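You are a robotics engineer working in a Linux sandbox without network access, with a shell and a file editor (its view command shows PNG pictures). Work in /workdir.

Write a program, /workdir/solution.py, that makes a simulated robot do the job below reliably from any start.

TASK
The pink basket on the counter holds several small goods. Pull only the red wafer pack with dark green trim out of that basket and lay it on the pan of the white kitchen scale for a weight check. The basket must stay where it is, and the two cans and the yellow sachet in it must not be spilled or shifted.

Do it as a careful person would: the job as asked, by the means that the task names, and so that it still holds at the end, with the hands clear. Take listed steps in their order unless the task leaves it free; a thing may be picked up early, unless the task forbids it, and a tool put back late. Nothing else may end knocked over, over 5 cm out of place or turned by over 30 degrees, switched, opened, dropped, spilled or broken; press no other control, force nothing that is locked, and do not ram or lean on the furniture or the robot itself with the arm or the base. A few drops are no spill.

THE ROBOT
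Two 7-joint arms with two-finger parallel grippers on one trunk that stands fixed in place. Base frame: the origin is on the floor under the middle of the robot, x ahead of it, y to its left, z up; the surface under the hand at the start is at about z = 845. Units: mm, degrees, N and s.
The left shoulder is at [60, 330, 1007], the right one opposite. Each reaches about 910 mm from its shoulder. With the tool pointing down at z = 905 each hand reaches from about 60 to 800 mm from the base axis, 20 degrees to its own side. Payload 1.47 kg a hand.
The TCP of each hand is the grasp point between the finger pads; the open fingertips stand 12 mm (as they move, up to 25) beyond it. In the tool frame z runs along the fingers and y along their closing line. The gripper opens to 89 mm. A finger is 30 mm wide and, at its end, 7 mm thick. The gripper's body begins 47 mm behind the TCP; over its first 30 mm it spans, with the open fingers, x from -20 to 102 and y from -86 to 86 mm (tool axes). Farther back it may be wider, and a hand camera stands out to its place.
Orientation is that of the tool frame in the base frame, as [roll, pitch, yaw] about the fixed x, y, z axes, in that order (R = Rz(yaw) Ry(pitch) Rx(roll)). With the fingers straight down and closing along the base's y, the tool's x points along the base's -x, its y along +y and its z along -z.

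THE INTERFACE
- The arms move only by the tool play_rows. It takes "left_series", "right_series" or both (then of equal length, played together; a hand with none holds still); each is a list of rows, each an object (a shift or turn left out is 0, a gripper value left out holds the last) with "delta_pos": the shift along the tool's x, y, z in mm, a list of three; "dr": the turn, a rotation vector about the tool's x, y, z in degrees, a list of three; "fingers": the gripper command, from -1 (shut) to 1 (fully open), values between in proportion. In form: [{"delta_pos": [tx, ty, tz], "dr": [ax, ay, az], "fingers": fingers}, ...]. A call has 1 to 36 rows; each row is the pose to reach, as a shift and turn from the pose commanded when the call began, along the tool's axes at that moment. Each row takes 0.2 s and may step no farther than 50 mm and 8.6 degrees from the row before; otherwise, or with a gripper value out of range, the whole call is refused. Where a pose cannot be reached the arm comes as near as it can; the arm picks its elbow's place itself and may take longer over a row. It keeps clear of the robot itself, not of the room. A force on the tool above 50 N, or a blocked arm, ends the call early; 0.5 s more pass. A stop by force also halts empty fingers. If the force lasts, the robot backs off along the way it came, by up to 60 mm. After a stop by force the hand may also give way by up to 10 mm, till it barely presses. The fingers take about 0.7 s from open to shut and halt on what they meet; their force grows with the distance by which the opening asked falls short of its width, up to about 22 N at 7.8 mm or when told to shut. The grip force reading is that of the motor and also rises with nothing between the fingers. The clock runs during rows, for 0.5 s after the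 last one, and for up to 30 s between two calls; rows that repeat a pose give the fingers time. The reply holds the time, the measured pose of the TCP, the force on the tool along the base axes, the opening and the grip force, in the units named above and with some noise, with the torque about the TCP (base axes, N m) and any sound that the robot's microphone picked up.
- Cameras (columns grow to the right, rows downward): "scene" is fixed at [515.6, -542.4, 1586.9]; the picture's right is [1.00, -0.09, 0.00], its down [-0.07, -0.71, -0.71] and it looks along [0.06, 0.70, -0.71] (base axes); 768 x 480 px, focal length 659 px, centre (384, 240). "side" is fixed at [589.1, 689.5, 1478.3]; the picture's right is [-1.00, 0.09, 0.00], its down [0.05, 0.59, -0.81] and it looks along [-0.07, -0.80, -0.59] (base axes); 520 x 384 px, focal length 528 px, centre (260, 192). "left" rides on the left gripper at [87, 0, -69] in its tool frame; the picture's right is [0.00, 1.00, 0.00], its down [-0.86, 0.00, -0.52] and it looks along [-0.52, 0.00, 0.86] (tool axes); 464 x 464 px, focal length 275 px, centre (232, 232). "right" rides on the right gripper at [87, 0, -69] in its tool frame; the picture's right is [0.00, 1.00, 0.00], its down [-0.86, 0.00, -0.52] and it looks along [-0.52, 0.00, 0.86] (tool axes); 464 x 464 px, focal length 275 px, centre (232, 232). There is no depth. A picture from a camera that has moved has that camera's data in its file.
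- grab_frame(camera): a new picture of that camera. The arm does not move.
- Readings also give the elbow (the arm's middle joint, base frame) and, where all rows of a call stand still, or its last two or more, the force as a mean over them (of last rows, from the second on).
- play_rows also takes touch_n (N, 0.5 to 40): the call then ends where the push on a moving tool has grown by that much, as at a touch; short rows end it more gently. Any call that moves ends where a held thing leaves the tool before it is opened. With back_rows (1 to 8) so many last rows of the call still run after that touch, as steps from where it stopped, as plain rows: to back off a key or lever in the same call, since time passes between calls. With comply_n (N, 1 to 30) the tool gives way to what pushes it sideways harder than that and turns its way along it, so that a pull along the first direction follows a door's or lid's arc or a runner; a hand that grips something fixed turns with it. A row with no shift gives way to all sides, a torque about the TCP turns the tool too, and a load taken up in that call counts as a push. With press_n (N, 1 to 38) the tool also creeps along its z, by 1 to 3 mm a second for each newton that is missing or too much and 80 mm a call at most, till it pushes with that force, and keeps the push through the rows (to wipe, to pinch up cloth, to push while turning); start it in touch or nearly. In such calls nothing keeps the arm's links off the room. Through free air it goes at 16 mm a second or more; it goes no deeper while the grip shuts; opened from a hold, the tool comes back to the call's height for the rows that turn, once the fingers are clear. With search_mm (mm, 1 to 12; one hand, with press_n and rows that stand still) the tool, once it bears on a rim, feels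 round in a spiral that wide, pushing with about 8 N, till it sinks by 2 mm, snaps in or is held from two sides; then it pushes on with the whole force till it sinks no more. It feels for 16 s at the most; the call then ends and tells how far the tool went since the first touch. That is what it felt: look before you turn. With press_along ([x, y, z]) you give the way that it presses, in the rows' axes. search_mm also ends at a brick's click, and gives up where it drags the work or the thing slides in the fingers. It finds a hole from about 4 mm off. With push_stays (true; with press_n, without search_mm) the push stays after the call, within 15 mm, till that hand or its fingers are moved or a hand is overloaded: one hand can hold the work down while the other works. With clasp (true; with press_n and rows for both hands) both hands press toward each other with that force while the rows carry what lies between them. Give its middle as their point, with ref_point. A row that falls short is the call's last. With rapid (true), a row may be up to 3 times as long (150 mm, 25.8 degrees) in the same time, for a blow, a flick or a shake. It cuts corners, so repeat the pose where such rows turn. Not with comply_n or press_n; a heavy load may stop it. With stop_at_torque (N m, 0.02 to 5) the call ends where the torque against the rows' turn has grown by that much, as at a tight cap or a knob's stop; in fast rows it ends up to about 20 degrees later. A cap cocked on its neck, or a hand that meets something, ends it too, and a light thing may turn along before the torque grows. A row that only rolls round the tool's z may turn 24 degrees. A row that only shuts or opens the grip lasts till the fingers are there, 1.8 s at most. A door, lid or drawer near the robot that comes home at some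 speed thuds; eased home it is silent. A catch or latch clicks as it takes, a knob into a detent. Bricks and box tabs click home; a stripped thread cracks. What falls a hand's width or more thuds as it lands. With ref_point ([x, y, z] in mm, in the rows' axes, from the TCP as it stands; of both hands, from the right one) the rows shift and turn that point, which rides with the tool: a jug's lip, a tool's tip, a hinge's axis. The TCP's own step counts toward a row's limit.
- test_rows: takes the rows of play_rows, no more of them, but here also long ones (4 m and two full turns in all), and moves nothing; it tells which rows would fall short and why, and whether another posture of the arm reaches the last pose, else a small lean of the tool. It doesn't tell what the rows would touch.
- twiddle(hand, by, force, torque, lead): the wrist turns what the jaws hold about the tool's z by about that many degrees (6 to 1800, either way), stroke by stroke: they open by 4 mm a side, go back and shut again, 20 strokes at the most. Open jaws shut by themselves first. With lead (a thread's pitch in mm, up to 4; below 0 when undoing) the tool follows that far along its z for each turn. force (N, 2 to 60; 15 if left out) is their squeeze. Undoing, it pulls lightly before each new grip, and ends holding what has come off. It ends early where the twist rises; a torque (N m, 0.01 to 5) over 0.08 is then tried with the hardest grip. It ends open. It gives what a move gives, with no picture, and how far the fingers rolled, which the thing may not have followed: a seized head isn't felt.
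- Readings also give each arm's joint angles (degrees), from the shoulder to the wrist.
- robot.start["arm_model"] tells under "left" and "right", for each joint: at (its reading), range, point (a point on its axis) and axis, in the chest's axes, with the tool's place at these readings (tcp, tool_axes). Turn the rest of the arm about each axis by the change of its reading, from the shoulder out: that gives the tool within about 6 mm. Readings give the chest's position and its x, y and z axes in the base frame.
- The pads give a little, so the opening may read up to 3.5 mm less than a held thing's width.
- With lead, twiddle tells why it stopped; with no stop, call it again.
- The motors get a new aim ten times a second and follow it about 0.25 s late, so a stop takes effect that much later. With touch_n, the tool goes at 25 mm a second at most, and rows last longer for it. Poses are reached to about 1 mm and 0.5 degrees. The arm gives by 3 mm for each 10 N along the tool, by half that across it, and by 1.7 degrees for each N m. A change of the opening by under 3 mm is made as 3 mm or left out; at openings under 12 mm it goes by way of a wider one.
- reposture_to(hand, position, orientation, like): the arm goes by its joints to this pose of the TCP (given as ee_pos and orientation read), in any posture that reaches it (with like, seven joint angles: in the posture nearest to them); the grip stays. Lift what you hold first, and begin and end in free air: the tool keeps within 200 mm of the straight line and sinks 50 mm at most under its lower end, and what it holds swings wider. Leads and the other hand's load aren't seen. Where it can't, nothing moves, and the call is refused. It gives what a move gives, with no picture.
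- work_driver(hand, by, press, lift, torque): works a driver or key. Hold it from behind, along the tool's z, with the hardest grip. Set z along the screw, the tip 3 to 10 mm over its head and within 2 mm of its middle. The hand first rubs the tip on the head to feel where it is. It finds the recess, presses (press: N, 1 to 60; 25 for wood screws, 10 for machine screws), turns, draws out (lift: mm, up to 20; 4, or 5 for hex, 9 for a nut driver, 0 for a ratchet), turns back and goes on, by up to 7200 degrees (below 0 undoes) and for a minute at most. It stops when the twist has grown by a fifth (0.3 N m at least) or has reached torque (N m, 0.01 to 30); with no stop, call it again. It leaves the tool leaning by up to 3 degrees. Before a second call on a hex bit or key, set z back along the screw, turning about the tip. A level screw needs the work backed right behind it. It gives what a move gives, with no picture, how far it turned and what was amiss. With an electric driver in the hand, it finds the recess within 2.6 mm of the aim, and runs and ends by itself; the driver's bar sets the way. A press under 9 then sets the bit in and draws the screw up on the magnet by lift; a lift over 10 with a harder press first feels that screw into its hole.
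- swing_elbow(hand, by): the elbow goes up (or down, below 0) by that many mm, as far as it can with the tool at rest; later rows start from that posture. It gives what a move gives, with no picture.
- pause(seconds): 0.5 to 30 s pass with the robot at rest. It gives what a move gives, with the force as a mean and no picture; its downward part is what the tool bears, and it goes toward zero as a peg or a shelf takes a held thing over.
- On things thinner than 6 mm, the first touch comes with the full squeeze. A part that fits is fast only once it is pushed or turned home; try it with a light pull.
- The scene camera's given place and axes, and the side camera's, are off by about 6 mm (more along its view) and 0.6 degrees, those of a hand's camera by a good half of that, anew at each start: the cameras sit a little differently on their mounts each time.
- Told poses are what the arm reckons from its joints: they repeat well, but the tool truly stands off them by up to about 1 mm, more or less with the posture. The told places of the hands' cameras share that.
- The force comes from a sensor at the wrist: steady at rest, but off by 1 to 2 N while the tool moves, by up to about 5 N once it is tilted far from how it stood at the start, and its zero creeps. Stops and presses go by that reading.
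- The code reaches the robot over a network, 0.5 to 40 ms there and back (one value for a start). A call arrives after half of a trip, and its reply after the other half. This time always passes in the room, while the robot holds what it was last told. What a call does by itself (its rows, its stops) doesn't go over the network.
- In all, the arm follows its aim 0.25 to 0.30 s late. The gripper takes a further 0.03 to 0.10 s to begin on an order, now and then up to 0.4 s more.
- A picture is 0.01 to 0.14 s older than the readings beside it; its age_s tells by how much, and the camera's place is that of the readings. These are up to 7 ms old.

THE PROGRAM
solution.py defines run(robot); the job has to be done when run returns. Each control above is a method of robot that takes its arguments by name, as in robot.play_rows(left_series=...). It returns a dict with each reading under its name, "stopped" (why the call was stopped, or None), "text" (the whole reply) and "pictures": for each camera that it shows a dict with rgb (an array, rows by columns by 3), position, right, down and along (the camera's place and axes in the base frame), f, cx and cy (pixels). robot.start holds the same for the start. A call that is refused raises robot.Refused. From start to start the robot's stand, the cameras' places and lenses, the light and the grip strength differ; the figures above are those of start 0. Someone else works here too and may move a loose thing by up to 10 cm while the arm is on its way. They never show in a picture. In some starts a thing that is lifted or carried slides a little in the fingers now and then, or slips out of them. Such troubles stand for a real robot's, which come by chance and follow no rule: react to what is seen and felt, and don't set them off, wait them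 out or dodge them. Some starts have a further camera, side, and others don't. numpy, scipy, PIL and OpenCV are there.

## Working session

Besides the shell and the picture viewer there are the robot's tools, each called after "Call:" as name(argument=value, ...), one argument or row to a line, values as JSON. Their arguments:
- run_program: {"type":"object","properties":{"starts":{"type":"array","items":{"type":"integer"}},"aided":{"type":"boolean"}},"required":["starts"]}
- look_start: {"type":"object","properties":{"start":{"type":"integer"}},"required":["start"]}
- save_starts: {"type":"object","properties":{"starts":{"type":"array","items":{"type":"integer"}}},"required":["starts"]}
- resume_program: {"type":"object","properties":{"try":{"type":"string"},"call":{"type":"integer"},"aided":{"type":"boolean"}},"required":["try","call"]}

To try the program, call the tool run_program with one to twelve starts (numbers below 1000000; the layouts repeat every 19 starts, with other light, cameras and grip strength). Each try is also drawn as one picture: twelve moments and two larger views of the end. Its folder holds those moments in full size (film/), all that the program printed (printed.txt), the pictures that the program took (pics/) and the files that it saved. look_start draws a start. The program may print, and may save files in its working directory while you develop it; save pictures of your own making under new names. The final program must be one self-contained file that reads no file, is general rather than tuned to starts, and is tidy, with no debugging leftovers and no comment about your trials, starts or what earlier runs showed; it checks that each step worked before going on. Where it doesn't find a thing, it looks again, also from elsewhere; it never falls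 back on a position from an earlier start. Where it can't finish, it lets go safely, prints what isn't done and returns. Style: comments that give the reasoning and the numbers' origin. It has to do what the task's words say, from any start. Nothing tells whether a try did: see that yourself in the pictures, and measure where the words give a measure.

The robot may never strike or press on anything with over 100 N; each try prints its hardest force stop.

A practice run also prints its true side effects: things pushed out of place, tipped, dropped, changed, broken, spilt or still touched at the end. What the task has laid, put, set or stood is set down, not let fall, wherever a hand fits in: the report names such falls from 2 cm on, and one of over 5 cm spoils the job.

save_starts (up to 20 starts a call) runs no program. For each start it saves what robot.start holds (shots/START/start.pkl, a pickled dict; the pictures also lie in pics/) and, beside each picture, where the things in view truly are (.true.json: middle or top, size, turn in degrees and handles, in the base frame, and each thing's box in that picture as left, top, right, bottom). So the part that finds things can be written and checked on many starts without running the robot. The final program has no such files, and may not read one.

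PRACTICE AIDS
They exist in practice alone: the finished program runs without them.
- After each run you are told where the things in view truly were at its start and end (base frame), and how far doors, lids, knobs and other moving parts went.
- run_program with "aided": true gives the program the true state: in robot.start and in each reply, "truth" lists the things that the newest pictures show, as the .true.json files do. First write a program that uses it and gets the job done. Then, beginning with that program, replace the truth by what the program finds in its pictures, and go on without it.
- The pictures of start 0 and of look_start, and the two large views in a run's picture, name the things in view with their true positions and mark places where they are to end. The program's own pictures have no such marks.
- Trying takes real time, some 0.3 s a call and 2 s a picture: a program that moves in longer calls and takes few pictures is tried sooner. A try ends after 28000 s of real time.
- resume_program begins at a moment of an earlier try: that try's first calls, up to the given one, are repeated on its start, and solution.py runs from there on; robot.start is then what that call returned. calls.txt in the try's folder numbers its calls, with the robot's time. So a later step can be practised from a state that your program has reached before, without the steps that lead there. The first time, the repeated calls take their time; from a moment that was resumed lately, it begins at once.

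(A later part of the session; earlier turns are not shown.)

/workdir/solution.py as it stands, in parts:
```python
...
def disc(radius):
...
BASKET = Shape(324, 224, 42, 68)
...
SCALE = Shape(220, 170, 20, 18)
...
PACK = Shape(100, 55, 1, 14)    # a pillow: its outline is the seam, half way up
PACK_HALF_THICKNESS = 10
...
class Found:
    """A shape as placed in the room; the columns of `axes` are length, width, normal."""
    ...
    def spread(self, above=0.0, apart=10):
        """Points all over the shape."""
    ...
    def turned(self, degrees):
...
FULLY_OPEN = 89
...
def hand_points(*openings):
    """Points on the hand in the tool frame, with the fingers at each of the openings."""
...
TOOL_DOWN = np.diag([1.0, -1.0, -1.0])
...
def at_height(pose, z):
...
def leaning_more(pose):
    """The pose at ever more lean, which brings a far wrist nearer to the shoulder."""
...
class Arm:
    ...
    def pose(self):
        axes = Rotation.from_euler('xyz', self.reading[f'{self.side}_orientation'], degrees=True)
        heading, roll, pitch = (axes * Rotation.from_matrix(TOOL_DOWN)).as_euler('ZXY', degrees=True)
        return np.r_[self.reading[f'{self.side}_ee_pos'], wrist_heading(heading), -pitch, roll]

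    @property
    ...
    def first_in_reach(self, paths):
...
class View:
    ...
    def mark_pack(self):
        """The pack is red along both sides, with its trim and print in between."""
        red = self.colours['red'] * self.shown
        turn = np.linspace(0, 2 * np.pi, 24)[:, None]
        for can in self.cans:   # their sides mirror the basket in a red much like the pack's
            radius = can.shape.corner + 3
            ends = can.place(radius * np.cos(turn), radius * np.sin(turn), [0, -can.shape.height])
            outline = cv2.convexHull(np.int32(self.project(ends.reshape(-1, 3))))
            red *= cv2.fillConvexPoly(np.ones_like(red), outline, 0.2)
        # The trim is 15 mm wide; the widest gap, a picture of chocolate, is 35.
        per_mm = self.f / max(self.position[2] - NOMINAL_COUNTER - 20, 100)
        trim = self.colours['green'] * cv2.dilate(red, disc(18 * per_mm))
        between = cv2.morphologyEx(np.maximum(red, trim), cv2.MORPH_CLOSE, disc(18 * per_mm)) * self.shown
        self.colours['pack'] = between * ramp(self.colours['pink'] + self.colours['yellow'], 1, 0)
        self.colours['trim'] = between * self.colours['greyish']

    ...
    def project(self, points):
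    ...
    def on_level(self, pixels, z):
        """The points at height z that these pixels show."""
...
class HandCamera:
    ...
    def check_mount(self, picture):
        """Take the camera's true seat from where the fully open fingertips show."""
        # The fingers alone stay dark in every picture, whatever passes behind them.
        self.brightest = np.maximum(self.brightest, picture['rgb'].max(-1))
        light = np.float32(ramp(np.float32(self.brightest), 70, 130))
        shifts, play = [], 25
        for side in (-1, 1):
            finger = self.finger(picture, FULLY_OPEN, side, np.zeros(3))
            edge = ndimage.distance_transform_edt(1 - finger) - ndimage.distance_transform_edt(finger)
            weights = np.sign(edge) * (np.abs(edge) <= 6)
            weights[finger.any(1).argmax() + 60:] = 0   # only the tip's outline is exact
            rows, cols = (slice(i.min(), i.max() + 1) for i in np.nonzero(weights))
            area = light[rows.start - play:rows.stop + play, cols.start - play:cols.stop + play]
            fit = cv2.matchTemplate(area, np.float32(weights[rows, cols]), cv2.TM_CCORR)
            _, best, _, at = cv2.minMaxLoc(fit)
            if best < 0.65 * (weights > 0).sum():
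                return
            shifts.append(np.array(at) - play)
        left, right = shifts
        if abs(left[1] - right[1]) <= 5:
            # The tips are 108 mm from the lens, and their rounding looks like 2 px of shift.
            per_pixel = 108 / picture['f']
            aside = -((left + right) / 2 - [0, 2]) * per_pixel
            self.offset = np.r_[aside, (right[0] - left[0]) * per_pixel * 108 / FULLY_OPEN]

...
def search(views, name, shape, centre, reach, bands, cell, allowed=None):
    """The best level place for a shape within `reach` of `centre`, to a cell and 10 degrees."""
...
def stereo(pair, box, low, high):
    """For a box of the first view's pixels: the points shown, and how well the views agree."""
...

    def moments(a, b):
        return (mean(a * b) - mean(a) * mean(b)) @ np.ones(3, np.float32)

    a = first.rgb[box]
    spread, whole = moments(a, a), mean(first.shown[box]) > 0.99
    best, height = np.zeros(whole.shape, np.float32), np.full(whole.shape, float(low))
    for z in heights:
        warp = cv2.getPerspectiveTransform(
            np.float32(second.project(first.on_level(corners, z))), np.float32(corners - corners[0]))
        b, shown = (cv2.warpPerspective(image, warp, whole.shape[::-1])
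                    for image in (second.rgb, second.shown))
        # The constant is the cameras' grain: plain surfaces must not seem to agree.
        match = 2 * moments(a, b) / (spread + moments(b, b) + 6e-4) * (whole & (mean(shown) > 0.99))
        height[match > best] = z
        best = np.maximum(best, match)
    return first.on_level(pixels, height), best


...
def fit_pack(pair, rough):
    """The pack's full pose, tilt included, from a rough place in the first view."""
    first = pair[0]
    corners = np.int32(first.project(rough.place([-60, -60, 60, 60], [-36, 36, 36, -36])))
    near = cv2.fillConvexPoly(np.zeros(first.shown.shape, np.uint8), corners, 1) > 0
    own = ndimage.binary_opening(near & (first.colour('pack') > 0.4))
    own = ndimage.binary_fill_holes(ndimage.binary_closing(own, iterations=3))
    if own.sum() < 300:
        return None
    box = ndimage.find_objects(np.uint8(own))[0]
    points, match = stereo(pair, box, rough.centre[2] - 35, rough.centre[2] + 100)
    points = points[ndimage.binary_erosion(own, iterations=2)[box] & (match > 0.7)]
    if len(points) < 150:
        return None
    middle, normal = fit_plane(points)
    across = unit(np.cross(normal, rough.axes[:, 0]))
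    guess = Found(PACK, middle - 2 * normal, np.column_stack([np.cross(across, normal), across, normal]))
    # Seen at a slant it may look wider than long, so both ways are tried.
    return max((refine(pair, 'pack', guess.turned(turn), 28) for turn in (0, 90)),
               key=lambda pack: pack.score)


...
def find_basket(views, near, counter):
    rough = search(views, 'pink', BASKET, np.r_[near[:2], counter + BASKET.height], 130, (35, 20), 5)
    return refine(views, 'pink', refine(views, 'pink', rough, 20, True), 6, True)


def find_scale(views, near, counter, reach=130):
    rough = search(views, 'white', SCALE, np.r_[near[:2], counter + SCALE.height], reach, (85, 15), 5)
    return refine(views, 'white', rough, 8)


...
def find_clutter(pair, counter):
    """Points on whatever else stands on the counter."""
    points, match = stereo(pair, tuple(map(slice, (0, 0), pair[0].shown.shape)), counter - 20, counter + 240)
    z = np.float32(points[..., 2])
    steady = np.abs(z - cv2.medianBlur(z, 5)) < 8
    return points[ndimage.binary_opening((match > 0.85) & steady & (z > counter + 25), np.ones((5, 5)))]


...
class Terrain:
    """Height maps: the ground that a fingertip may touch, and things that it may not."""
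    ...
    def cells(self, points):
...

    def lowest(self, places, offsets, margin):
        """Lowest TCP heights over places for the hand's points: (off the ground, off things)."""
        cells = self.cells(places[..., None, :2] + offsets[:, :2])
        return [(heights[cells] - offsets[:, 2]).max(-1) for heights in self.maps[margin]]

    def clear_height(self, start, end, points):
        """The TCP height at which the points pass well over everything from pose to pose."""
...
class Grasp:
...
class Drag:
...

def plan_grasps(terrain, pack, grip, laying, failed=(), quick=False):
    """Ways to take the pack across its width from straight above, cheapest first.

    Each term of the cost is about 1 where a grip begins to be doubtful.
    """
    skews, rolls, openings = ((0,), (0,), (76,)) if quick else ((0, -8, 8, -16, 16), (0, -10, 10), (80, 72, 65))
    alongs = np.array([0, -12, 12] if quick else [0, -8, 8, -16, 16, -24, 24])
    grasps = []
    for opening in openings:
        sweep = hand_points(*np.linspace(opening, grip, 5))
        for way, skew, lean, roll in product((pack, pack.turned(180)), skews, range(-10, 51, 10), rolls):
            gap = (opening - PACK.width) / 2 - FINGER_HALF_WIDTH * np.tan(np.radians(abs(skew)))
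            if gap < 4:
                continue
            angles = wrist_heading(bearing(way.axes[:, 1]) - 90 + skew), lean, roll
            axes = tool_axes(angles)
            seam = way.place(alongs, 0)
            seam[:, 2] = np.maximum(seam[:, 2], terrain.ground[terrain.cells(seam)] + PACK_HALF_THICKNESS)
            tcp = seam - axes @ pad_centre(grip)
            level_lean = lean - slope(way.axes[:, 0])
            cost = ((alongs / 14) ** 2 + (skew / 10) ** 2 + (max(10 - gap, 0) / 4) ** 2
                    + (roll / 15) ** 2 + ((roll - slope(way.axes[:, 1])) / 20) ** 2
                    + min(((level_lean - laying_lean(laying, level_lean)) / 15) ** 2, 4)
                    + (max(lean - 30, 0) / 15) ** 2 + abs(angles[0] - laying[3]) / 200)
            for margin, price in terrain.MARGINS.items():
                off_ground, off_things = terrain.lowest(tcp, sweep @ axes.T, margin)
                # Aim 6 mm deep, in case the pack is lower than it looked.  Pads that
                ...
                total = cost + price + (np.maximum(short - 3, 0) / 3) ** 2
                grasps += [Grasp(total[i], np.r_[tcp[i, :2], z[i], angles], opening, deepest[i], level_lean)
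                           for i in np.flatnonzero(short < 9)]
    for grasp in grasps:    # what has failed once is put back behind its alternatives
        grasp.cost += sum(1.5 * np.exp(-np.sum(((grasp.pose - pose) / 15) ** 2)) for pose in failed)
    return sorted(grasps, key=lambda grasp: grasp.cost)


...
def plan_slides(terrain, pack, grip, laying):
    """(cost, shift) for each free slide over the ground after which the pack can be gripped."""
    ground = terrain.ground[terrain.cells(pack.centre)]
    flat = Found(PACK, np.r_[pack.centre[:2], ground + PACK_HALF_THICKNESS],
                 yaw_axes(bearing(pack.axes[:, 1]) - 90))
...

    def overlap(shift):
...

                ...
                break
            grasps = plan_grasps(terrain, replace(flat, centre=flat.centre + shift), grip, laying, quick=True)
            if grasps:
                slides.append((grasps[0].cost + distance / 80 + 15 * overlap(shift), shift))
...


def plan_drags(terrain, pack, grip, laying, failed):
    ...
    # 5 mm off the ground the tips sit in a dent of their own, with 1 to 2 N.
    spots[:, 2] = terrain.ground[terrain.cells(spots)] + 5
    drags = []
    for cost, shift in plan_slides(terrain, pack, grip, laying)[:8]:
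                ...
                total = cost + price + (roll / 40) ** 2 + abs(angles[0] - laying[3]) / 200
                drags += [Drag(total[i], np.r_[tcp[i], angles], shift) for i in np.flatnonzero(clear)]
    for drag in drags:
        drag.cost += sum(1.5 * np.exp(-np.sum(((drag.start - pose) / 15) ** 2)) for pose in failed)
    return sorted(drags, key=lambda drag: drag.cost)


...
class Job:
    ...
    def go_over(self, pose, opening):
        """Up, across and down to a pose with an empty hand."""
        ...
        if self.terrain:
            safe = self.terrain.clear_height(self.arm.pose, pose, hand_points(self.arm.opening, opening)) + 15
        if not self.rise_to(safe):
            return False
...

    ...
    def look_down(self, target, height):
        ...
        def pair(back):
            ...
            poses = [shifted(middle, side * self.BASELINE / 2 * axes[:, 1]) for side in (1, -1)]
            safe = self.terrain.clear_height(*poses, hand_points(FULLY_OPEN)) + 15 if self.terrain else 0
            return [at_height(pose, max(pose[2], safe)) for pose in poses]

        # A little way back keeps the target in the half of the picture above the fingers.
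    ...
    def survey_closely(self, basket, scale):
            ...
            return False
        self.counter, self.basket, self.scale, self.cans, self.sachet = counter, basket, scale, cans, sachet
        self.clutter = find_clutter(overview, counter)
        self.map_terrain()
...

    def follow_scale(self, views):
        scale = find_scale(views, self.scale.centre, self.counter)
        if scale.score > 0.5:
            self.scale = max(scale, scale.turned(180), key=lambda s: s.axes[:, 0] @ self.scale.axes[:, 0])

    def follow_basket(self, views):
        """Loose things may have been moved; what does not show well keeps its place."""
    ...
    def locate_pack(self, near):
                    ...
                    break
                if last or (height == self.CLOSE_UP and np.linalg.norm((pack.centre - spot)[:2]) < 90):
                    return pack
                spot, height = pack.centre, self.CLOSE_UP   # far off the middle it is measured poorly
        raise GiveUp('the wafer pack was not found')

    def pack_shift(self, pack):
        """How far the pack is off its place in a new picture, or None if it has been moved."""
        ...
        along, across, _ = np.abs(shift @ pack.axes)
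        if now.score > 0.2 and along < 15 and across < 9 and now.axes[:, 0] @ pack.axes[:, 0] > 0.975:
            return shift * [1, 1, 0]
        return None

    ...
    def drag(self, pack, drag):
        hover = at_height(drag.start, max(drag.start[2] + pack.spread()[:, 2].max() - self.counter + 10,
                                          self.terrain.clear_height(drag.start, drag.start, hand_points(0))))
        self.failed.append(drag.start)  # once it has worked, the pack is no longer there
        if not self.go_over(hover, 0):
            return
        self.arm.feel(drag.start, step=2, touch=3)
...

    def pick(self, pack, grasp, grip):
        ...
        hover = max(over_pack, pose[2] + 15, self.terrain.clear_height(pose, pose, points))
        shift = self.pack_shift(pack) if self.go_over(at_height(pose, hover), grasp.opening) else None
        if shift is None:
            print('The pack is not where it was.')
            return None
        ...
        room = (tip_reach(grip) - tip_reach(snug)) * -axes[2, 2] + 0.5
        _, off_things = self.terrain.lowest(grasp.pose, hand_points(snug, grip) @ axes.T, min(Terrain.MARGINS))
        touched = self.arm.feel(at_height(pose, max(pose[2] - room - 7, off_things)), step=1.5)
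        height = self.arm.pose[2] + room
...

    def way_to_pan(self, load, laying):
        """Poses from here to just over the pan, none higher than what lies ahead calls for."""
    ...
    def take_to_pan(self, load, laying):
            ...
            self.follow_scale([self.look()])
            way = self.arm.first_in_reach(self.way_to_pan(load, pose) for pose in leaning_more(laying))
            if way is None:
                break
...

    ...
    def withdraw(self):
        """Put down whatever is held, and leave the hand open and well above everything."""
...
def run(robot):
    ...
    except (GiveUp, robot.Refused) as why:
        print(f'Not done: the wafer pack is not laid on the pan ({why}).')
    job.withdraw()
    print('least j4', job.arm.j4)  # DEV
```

```bash
cd /workdir && sed -i '/# DEV$/d' solution.py && python3 - <<'E'
import re
s=open('solution.py').read()
old='''        print(f'Not done: the wafer pack is not laid on the pan ({why}).')
    job.withdraw()
'''
new='''        print(f'Not done: the wafer pack is not laid on the pan ({why}).')
    try:
        job.withdraw()
    except robot.Refused as why:
        print(f'Not done: the hand is not drawn clear ({why}).')
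'''
assert old in s
open('solution.py','w').write(s.replace(old,new))
E
python3 -m pyflakes solution.py 2>&1 | head; awk 'length>100{print FILENAME": "FNR": "length}' solution.py; python3 - <<'E'
import ast,re,collections
s=open('/workdir/solution.py').read()
t=ast.parse(s)
names=set()
for n in ast.walk(t):
    if isinstance(n,(ast.FunctionDef,ast.ClassDef)): names.add(n.name)
    if isinstance(n,ast.Name) and isinstance(n.ctx,ast.Store): names.add(n.id)
    if isinstance(n,ast.Attribute) and isinstance(n.ctx,ast.Store): names.add(n.attr)
    if isinstance(n,ast.arg): names.add(n.arg)
for n in sorted(names):
    c=len(re.findall(r'\b'+re.escape(n)+r'\b',s))
    if c<2: print('once:',n)
E
grep -n -i -E "start [0-9]|trial|earlier|debug|try [0-9]" solution.py; tail -20 solution.py
```

```text
python3.13: No module named pyflakes
solution.py: 203: 101
solution.py: 299: 106
solution.py: 369: 102
solution.py: 471: 101
solution.py: 510: 105
solution.py: 552: 101
solution.py: 557: 102
solution.py: 593: 109
solution.py: 596: 104
solution.py: 672: 112
solution.py: 677: 105
solution.py: 684: 106
solution.py: 699: 108
solution.py: 727: 110
solution.py: 754: 102
solution.py: 790: 110
solution.py: 809: 105
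solution.py: 867: 108
solution.py: 876: 106
solution.py: 909: 103
solution.py: 911: 102
solution.py: 920: 102
solution.py: 962: 104
solution.py: 963: 109
solution.py: 978: 102
solution.py: 997: 111
solution.py: 1028: 103
once: __str__
once: run

    def withdraw(self):
        """Put down whatever is held, and leave the hand open and well above everything."""
        if self.gripping:
            self.set_down()
        self.rise_to(self.counter + 200)
        self.arm.set_fingers(FULLY_OPEN)


def run(robot):
    job = Job(robot)
    try:
        job.do()
        print('Done: the wafer pack lies on the pan of the scale.')
    except (GiveUp, robot.Refused) as why:
        print(f'Not done: the wafer pack is not laid on the pan ({why}).')
    try:
        job.withdraw()
    except robot.Refused as why:
        print(f'Not done: the hand is not drawn clear ({why}).')
```

```bash
cd /workdir && python3 - <<'E'
s=open('solution.py').read()
def rep(a,b):
    global s
    assert s.count(a)==1,(s.count(a),a)
    s=s.replace(a,b)
rep("""        axes = Rotation.from_euler('xyz', self.reading[f'{self.side}_orientation'], degrees=True)
        heading, roll, pitch = (axes * Rotation.from_matrix(TOOL_DOWN)).as_euler('ZXY', degrees=True)
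""","""        axes = Rotation.from_euler('xyz', self.reading[f'{self.side}_orientation'], degrees=True)
        from_down = axes * Rotation.from_matrix(TOOL_DOWN)
        heading, roll, pitch = from_down.as_euler('ZXY', degrees=True)
""")
rep("""        between = cv2.morphologyEx(np.maximum(red, trim), cv2.MORPH_CLOSE, disc(18 * per_mm)) * self.shown
""","""        between = cv2.morphologyEx(np.maximum(red, trim), cv2.MORPH_CLOSE, disc(18 * per_mm))
        between *= self.shown
""")
rep("""            edge = ndimage.distance_transform_edt(1 - finger) - ndimage.distance_transform_edt(finger)
""","""            edge = (ndimage.distance_transform_edt(1 - finger)
                    - ndimage.distance_transform_edt(finger))
""")
rep("""        warp = cv2.getPerspectiveTransform(
            np.float32(second.project(first.on_level(corners, z))), np.float32(corners - corners[0]))
""","""        there = second.project(first.on_level(corners, z))
        warp = cv2.getPerspectiveTransform(np.float32(there), np.float32(corners - corners[0]))
""")
rep("""    guess = Found(PACK, middle - 2 * normal, np.column_stack([np.cross(across, normal), across, normal]))
""","""    axes = np.column_stack([np.cross(across, normal), across, normal])
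    guess = Found(PACK, middle - 2 * normal, axes)
""")
rep("""    rough = search(views, 'pink', BASKET, np.r_[near[:2], counter + BASKET.height], 130, (35, 20), 5)
""","""    centre = np.r_[near[:2], counter + BASKET.height]
    rough = search(views, 'pink', BASKET, centre, 130, (35, 20), 5)
""")
rep("""def find_scale(views, near, counter, reach=130):
    rough = search(views, 'white', SCALE, np.r_[near[:2], counter + SCALE.height], reach, (85, 15), 5)
""","""def find_scale(views, near, counter):
    centre = np.r_[near[:2], counter + SCALE.height]
    rough = search(views, 'white', SCALE, centre, 130, (85, 15), 5)
""")
rep("""    points, match = stereo(pair, tuple(map(slice, (0, 0), pair[0].shown.shape)), counter - 20, counter + 240)
""","""    whole = tuple(slice(0, size) for size in pair[0].shown.shape)
    points, match = stereo(pair, whole, counter - 20, counter + 240)
""")
rep("""    return points[ndimage.binary_opening((match > 0.85) & steady & (z > counter + 25), np.ones((5, 5)))]
""","""    standing = (match > 0.85) & steady & (z > counter + 25)
    return points[ndimage.binary_opening(standing, np.ones((5, 5)))]
""")
rep("""    skews, rolls, openings = ((0,), (0,), (76,)) if quick else ((0, -8, 8, -16, 16), (0, -10, 10), (80, 72, 65))
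    alongs = np.array([0, -12, 12] if quick else [0, -8, 8, -16, 16, -24, 24])
""","""    if quick:
        skews, rolls, openings = (0,), (0,), (76,)
    else:
        skews, rolls, openings = (0, -8, 8, -16, 16), (0, -10, 10), (80, 72, 65)
    alongs = np.array([0, -12, 12] if quick else [0, -8, 8, -16, 16, -24, 24])
    ways, leans = (pack, pack.turned(180)), range(-10, 51, 10)
""")
rep("""        for way, skew, lean, roll in product((pack, pack.turned(180)), skews, range(-10, 51, 10), rolls):
""","""        for way, skew, lean, roll in product(ways, skews, leans, rolls):
""")
rep("""            seam[:, 2] = np.maximum(seam[:, 2], terrain.ground[terrain.cells(seam)] + PACK_HALF_THICKNESS)
""","""            seam[:, 2] = np.maximum(seam[:, 2], terrain.ground_at(seam) + PACK_HALF_THICKNESS)
""")
rep("""                grasps += [Grasp(total[i], np.r_[tcp[i, :2], z[i], angles], opening, deepest[i], level_lean)
                           for i in np.flatnonzero(short < 9)]
    for grasp in grasps:    # what has failed once is put back behind its alternatives
        grasp.cost += sum(1.5 * np.exp(-np.sum(((grasp.pose - pose) / 15) ** 2)) for pose in failed)
""","""                for i in np.flatnonzero(short < 9):
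                    pose = np.r_[tcp[i, :2], z[i], angles]
                    grasps.append(Grasp(total[i] + doubt(pose, failed), pose, opening,
                                        deepest[i], level_lean))
""")
rep("""def plan_grasps(terrain,""","""def doubt(pose, failed):
    \"\"\"The cost that puts what has failed once behind its alternatives.\"\"\"
    return sum(1.5 * np.exp(-np.sum(((pose - other) / 15) ** 2)) for other in failed)


def plan_grasps(terrain,""")
rep("""    def lowest(self, places, offsets, margin):""","""    def ground_at(self, points):
        return self.ground[self.cells(points)]

    def lowest(self, places, offsets, margin):""")
rep("""    ground = terrain.ground[terrain.cells(pack.centre)]
""","""    ground = terrain.ground_at(pack.centre)
""")
rep("""    spots[:, 2] = terrain.ground[terrain.cells(spots)] + 5
""","""    spots[:, 2] = terrain.ground_at(spots) + 5
""")
rep("""            grasps = plan_grasps(terrain, replace(flat, centre=flat.centre + shift), grip, laying, quick=True)
""","""            slid = replace(flat, centre=flat.centre + shift)
            grasps = plan_grasps(terrain, slid, grip, laying, quick=True)
""")
rep("""                drags += [Drag(total[i], np.r_[tcp[i], angles], shift) for i in np.flatnonzero(clear)]
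    for drag in drags:
        drag.cost += sum(1.5 * np.exp(-np.sum(((drag.start - pose) / 15) ** 2)) for pose in failed)
""","""                for i in np.flatnonzero(clear):
                    start = np.r_[tcp[i], angles]
                    drags.append(Drag(total[i] + doubt(start, failed), start, shift))
""")
rep("""            safe = self.terrain.clear_height(self.arm.pose, pose, hand_points(self.arm.opening, opening)) + 15
""","""            hand = hand_points(self.arm.opening, opening)
            safe = self.terrain.clear_height(self.arm.pose, pose, hand) + 15
""")
rep("""            safe = self.terrain.clear_height(*poses, hand_points(FULLY_OPEN)) + 15 if self.terrain else 0
            return [at_height(pose, max(pose[2], safe)) for pose in poses]
""","""            if not self.terrain:
                return poses
            safe = self.terrain.clear_height(*poses, hand_points(FULLY_OPEN)) + 15
            return [at_height(pose, max(pose[2], safe)) for pose in poses]
""")
rep("""        self.counter, self.basket, self.scale, self.cans, self.sachet = counter, basket, scale, cans, sachet
""","""        self.counter, self.basket, self.scale = counter, basket, scale
        self.cans, self.sachet = cans, sachet
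""")
rep("""        if scale.score > 0.5:
            self.scale = max(scale, scale.turned(180), key=lambda s: s.axes[:, 0] @ self.scale.axes[:, 0])
""","""        if scale.score > 0.5:
            same_way = scale.axes[:, 0] @ self.scale.axes[:, 0] > 0
            self.scale = scale if same_way else scale.turned(180)
""")
rep("""                if last or (height == self.CLOSE_UP and np.linalg.norm((pack.centre - spot)[:2]) < 90):
                    return pack
                spot, height = pack.centre, self.CLOSE_UP   # far off the middle it is measured poorly
""","""                # From high up or far off the picture's middle it is measured poorly.
                off_middle = np.linalg.norm((pack.centre - spot)[:2])
                if last or (height == self.CLOSE_UP and off_middle < 90):
                    return pack
                spot, height = pack.centre, self.CLOSE_UP
""")
rep("""        if now.score > 0.2 and along < 15 and across < 9 and now.axes[:, 0] @ pack.axes[:, 0] > 0.975:
""","""        in_line = now.axes[:, 0] @ pack.axes[:, 0] > np.cos(np.radians(13))
        if now.score > 0.2 and along < 15 and across < 9 and in_line:
""")
rep("""        hover = at_height(drag.start, max(drag.start[2] + pack.spread()[:, 2].max() - self.counter + 10,
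                                          self.terrain.clear_height(drag.start, drag.start, hand_points(0))))
        self.failed.append(drag.start)  # once it has worked, the pack is no longer there
        if not self.go_over(hover, 0):
""","""        \"\"\"Slide the pack with the shut fingertips; the next round sees how far it came.\"\"\"
        over_pack = drag.start[2] + pack.spread()[:, 2].max() - self.counter + 10
        hover = max(over_pack, self.terrain.clear_height(drag.start, drag.start, hand_points(0)))
        self.failed.append(drag.start)  # once it has worked, the pack is no longer there
        if not self.go_over(at_height(drag.start, hover), 0):
""")
rep("""        shift = self.pack_shift(pack) if self.go_over(at_height(pose, hover), grasp.opening) else None
        if shift is None:
""","""        if not self.go_over(at_height(pose, hover), grasp.opening):
            print('The hand did not get over the pack.')
            return None
        shift = self.pack_shift(pack)
        if shift is None:
""")
rep("""        _, off_things = self.terrain.lowest(grasp.pose, hand_points(snug, grip) @ axes.T, min(Terrain.MARGINS))
""","""        shutting = hand_points(snug, grip) @ axes.T
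        _, off_things = self.terrain.lowest(grasp.pose, shutting, min(Terrain.MARGINS))
""")
rep("""            way = self.arm.first_in_reach(self.way_to_pan(load, pose) for pose in leaning_more(laying))
""","""            ways = (self.way_to_pan(load, pose) for pose in leaning_more(laying))
            way = self.arm.first_in_reach(ways)
""")
open('solution.py','w').write(s)
E
awk 'length>100{print FILENAME": "FNR": "length}' solution.py; grep -n "find_scale(" solution.py; python3 -c "import ast;ast.parse(open('/workdir/solution.py').read())"; wc -l solution.py
```

```text
561:def find_scale(views, near, counter):
886:        scale = facing_from_display(overview, find_scale(overview, scale.centre, counter))
899:        scale = find_scale(views, self.scale.centre, self.counter)
1144 solution.py
```

Call:
resume_program(
  try="007_start13",
  call=32,
)

```text
start 13: the program ran to its end; ended at 103 s after 76 calls; force stops 0; side effects: none; picture: runs/026_start13/film.png
truly, at the start (base frame, mm): wafer pack middle [505.0, 18.0, 859.0], turned -90.0 degrees; kitchen scale pan top [773.0, -50.0, 863.0], turned -90.0 degrees; liver spread can middle [455.0, 110.0, 867.0], turned -90.0 degrees; mango drink sachet middle [505.0, -88.0, 853.0], turned -90.0 degrees; meat loaf can middle [560.0, 113.0, 891.0], turned -90.0 degrees; pink basket middle [505.0, 0.0, 879.0], turned -90.0 degrees; refill bottle cap middle [700.0, 225.0, 1033.0], turned -90.0 degrees; fish sauce cap middle [690.0, -230.0, 1011.0], turned -50.0 degrees; soy sauce cap middle [680.0, -315.0, 1033.0], turned -160.0 degrees; empty refill bottle middle [700.0, 225.0, 942.0], turned -90.0 degrees; fish sauce bottle middle [690.0, -230.0, 930.0], turned -50.0 degrees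; soy sauce bottle middle [680.0, -315.0, 942.0], turned -160.0 degrees; soy sauce cap middle [695.0, -400.0, 1033.0], turned 70.0 degrees; kitchen scale tare button middle [669.0, -105.0, 864.0], slid to -0.0 (shut 0.0, open 2.0)
truly, at the end (base frame, mm): wafer pack middle [771.0, -52.0, 872.0]; kitchen scale pan top [773.0, -50.0, 863.0], turned -90.0 degrees; liver spread can middle [455.0, 110.0, 867.0], turned -90.0 degrees; mango drink sachet middle [505.0, -88.0, 853.0], turned -90.0 degrees; meat loaf can middle [560.0, 113.0, 891.0], turned -90.0 degrees; pink basket middle [505.0, 0.0, 879.0], turned -90.0 degrees; fish sauce cap middle [690.0, -230.0, 1011.0], turned -50.0 degrees; kitchen scale tare button middle [669.0, -105.0, 864.0], slid to -0.0 (shut 0.0, open 2.0); kitchen scale middle [755.0, -50.0, 854.0], turned -90.0 degrees; fish sauce bottle middle [690.0, -230.0, 930.0], turned -50.0 degrees; refill bottle cap middle [700.0, 225.0, 1033.0], turned -90.0 degrees; rice scoop middle [770.0, 110.0, 866.0], turned 2.0 degrees; soy sauce cap middle [680.0, -315.0, 1033.0], turned -160.0 degrees; empty refill bottle middle [700.0, 225.0, 942.0], turned -90.0 degrees; sponge middle [860.0, -185.0, 861.0], turned 0.0 degrees; soy sauce bottle middle [680.0, -315.0, 942.0], turned -160.0 degrees
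truly, parts that move: kitchen scale tare button slides from 0 (shut) to 2 (open) mm: -0 at the start, -0 to -0 on the way, -0 at the end
Basket at [505.0, -2.0, 914.0], turned 90 degrees; scale at [754.0, -52.0, 864.0], turned 0 degrees.
Wafer pack at [659.0, -42.0, 875.0], turned -172 degrees.
Wafer pack at [772.0, -54.0, 875.0], turned -0 degrees.
Done: the wafer pack lies on the pan of the scale.
```

Call:
resume_program(
  try="007_start15",
  call=16,
)

```text
start 15: the program ran to its end; ended at 117 s after 87 calls; force stops 0; side effects: none; picture: runs/027_start15/film.png
truly, at the start (base frame, mm): wafer pack middle [505.0, 18.0, 859.0], turned -90.0 degrees; kitchen scale pan top [773.0, -50.0, 863.0], turned -90.0 degrees; liver spread can middle [455.0, 110.0, 867.0], turned -90.0 degrees; mango drink sachet middle [505.0, -88.0, 853.0], turned -90.0 degrees; meat loaf can middle [560.0, 113.0, 891.0], turned -90.0 degrees; pink basket middle [505.0, 0.0, 879.0], turned -90.0 degrees; refill bottle cap middle [700.0, 225.0, 1033.0], turned -90.0 degrees; empty refill bottle middle [700.0, 225.0, 942.0], turned -90.0 degrees; fish sauce cap middle [690.0, -230.0, 1011.0], turned -50.0 degrees; soy sauce cap middle [680.0, -315.0, 1033.0], turned -160.0 degrees; fish sauce bottle middle [690.0, -230.0, 930.0], turned -50.0 degrees; credit slip middle [700.0, 322.0, 846.0], its own corners [[635.0, 286.0, 845.0], [762.0, 282.0, 845.0], [765.0, 358.0, 845.0], [638.0, 362.0, 845.0]], 100% lying open; soy sauce bottle middle [680.0, -315.0, 942.0], turned -160.0 degrees; kitchen scale tare button middle [669.0, -105.0, 864.0], slid to -0.0 (shut 0.0, open 2.0); soy sauce cap middle [695.0, -400.0, 1033.0], turned 70.0 degrees; coin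 middle [675.0, 440.0, 846.0], turned -90.0 degrees
truly, at the end (base frame, mm): wafer pack middle [772.0, -52.0, 872.0]; kitchen scale pan top [773.0, -50.0, 863.0], turned -90.0 degrees; liver spread can middle [455.0, 110.0, 867.0], turned -90.0 degrees; mango drink sachet middle [505.0, -88.0, 853.0], turned -90.0 degrees; meat loaf can middle [560.0, 113.0, 891.0], turned -90.0 degrees; pink basket middle [505.0, 0.0, 879.0], turned -90.0 degrees; fish sauce cap middle [690.0, -230.0, 1011.0], turned -50.0 degrees; kitchen scale tare button middle [669.0, -105.0, 864.0], slid to -0.0 (shut 0.0, open 2.0); kitchen scale middle [755.0, -50.0, 854.0], turned -90.0 degrees; fish sauce bottle middle [690.0, -230.0, 930.0], turned -50.0 degrees; refill bottle cap middle [700.0, 225.0, 1033.0], turned -90.0 degrees; rice scoop middle [770.0, 110.0, 866.0], turned 2.0 degrees; soy sauce cap middle [680.0, -315.0, 1033.0], turned -160.0 degrees; empty refill bottle middle [700.0, 225.0, 942.0], turned -90.0 degrees; sponge middle [860.0, -185.0, 861.0], turned 0.0 degrees; soy sauce bottle middle [680.0, -315.0, 942.0], turned -160.0 degrees
truly, parts that move: kitchen scale tare button slides from 0 (shut) to 2 (open) mm: -0 at the start, -0 to -0 on the way, -0 at the end
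Basket at [503.0, -1.0, 915.0], turned 90 degrees; scale at [754.0, -50.0, 865.0], turned 0 degrees.
Wafer pack at [550.0, 24.0, 863.0], turned -90 degrees.
Sliding the pack to where the fingers fit round it.
Wafer pack at [518.0, 32.0, 859.0], turned -99 degrees.
Wafer pack at [771.0, -54.0, 875.0], turned 6 degrees.
Done: the wafer pack lies on the pan of the scale.
```

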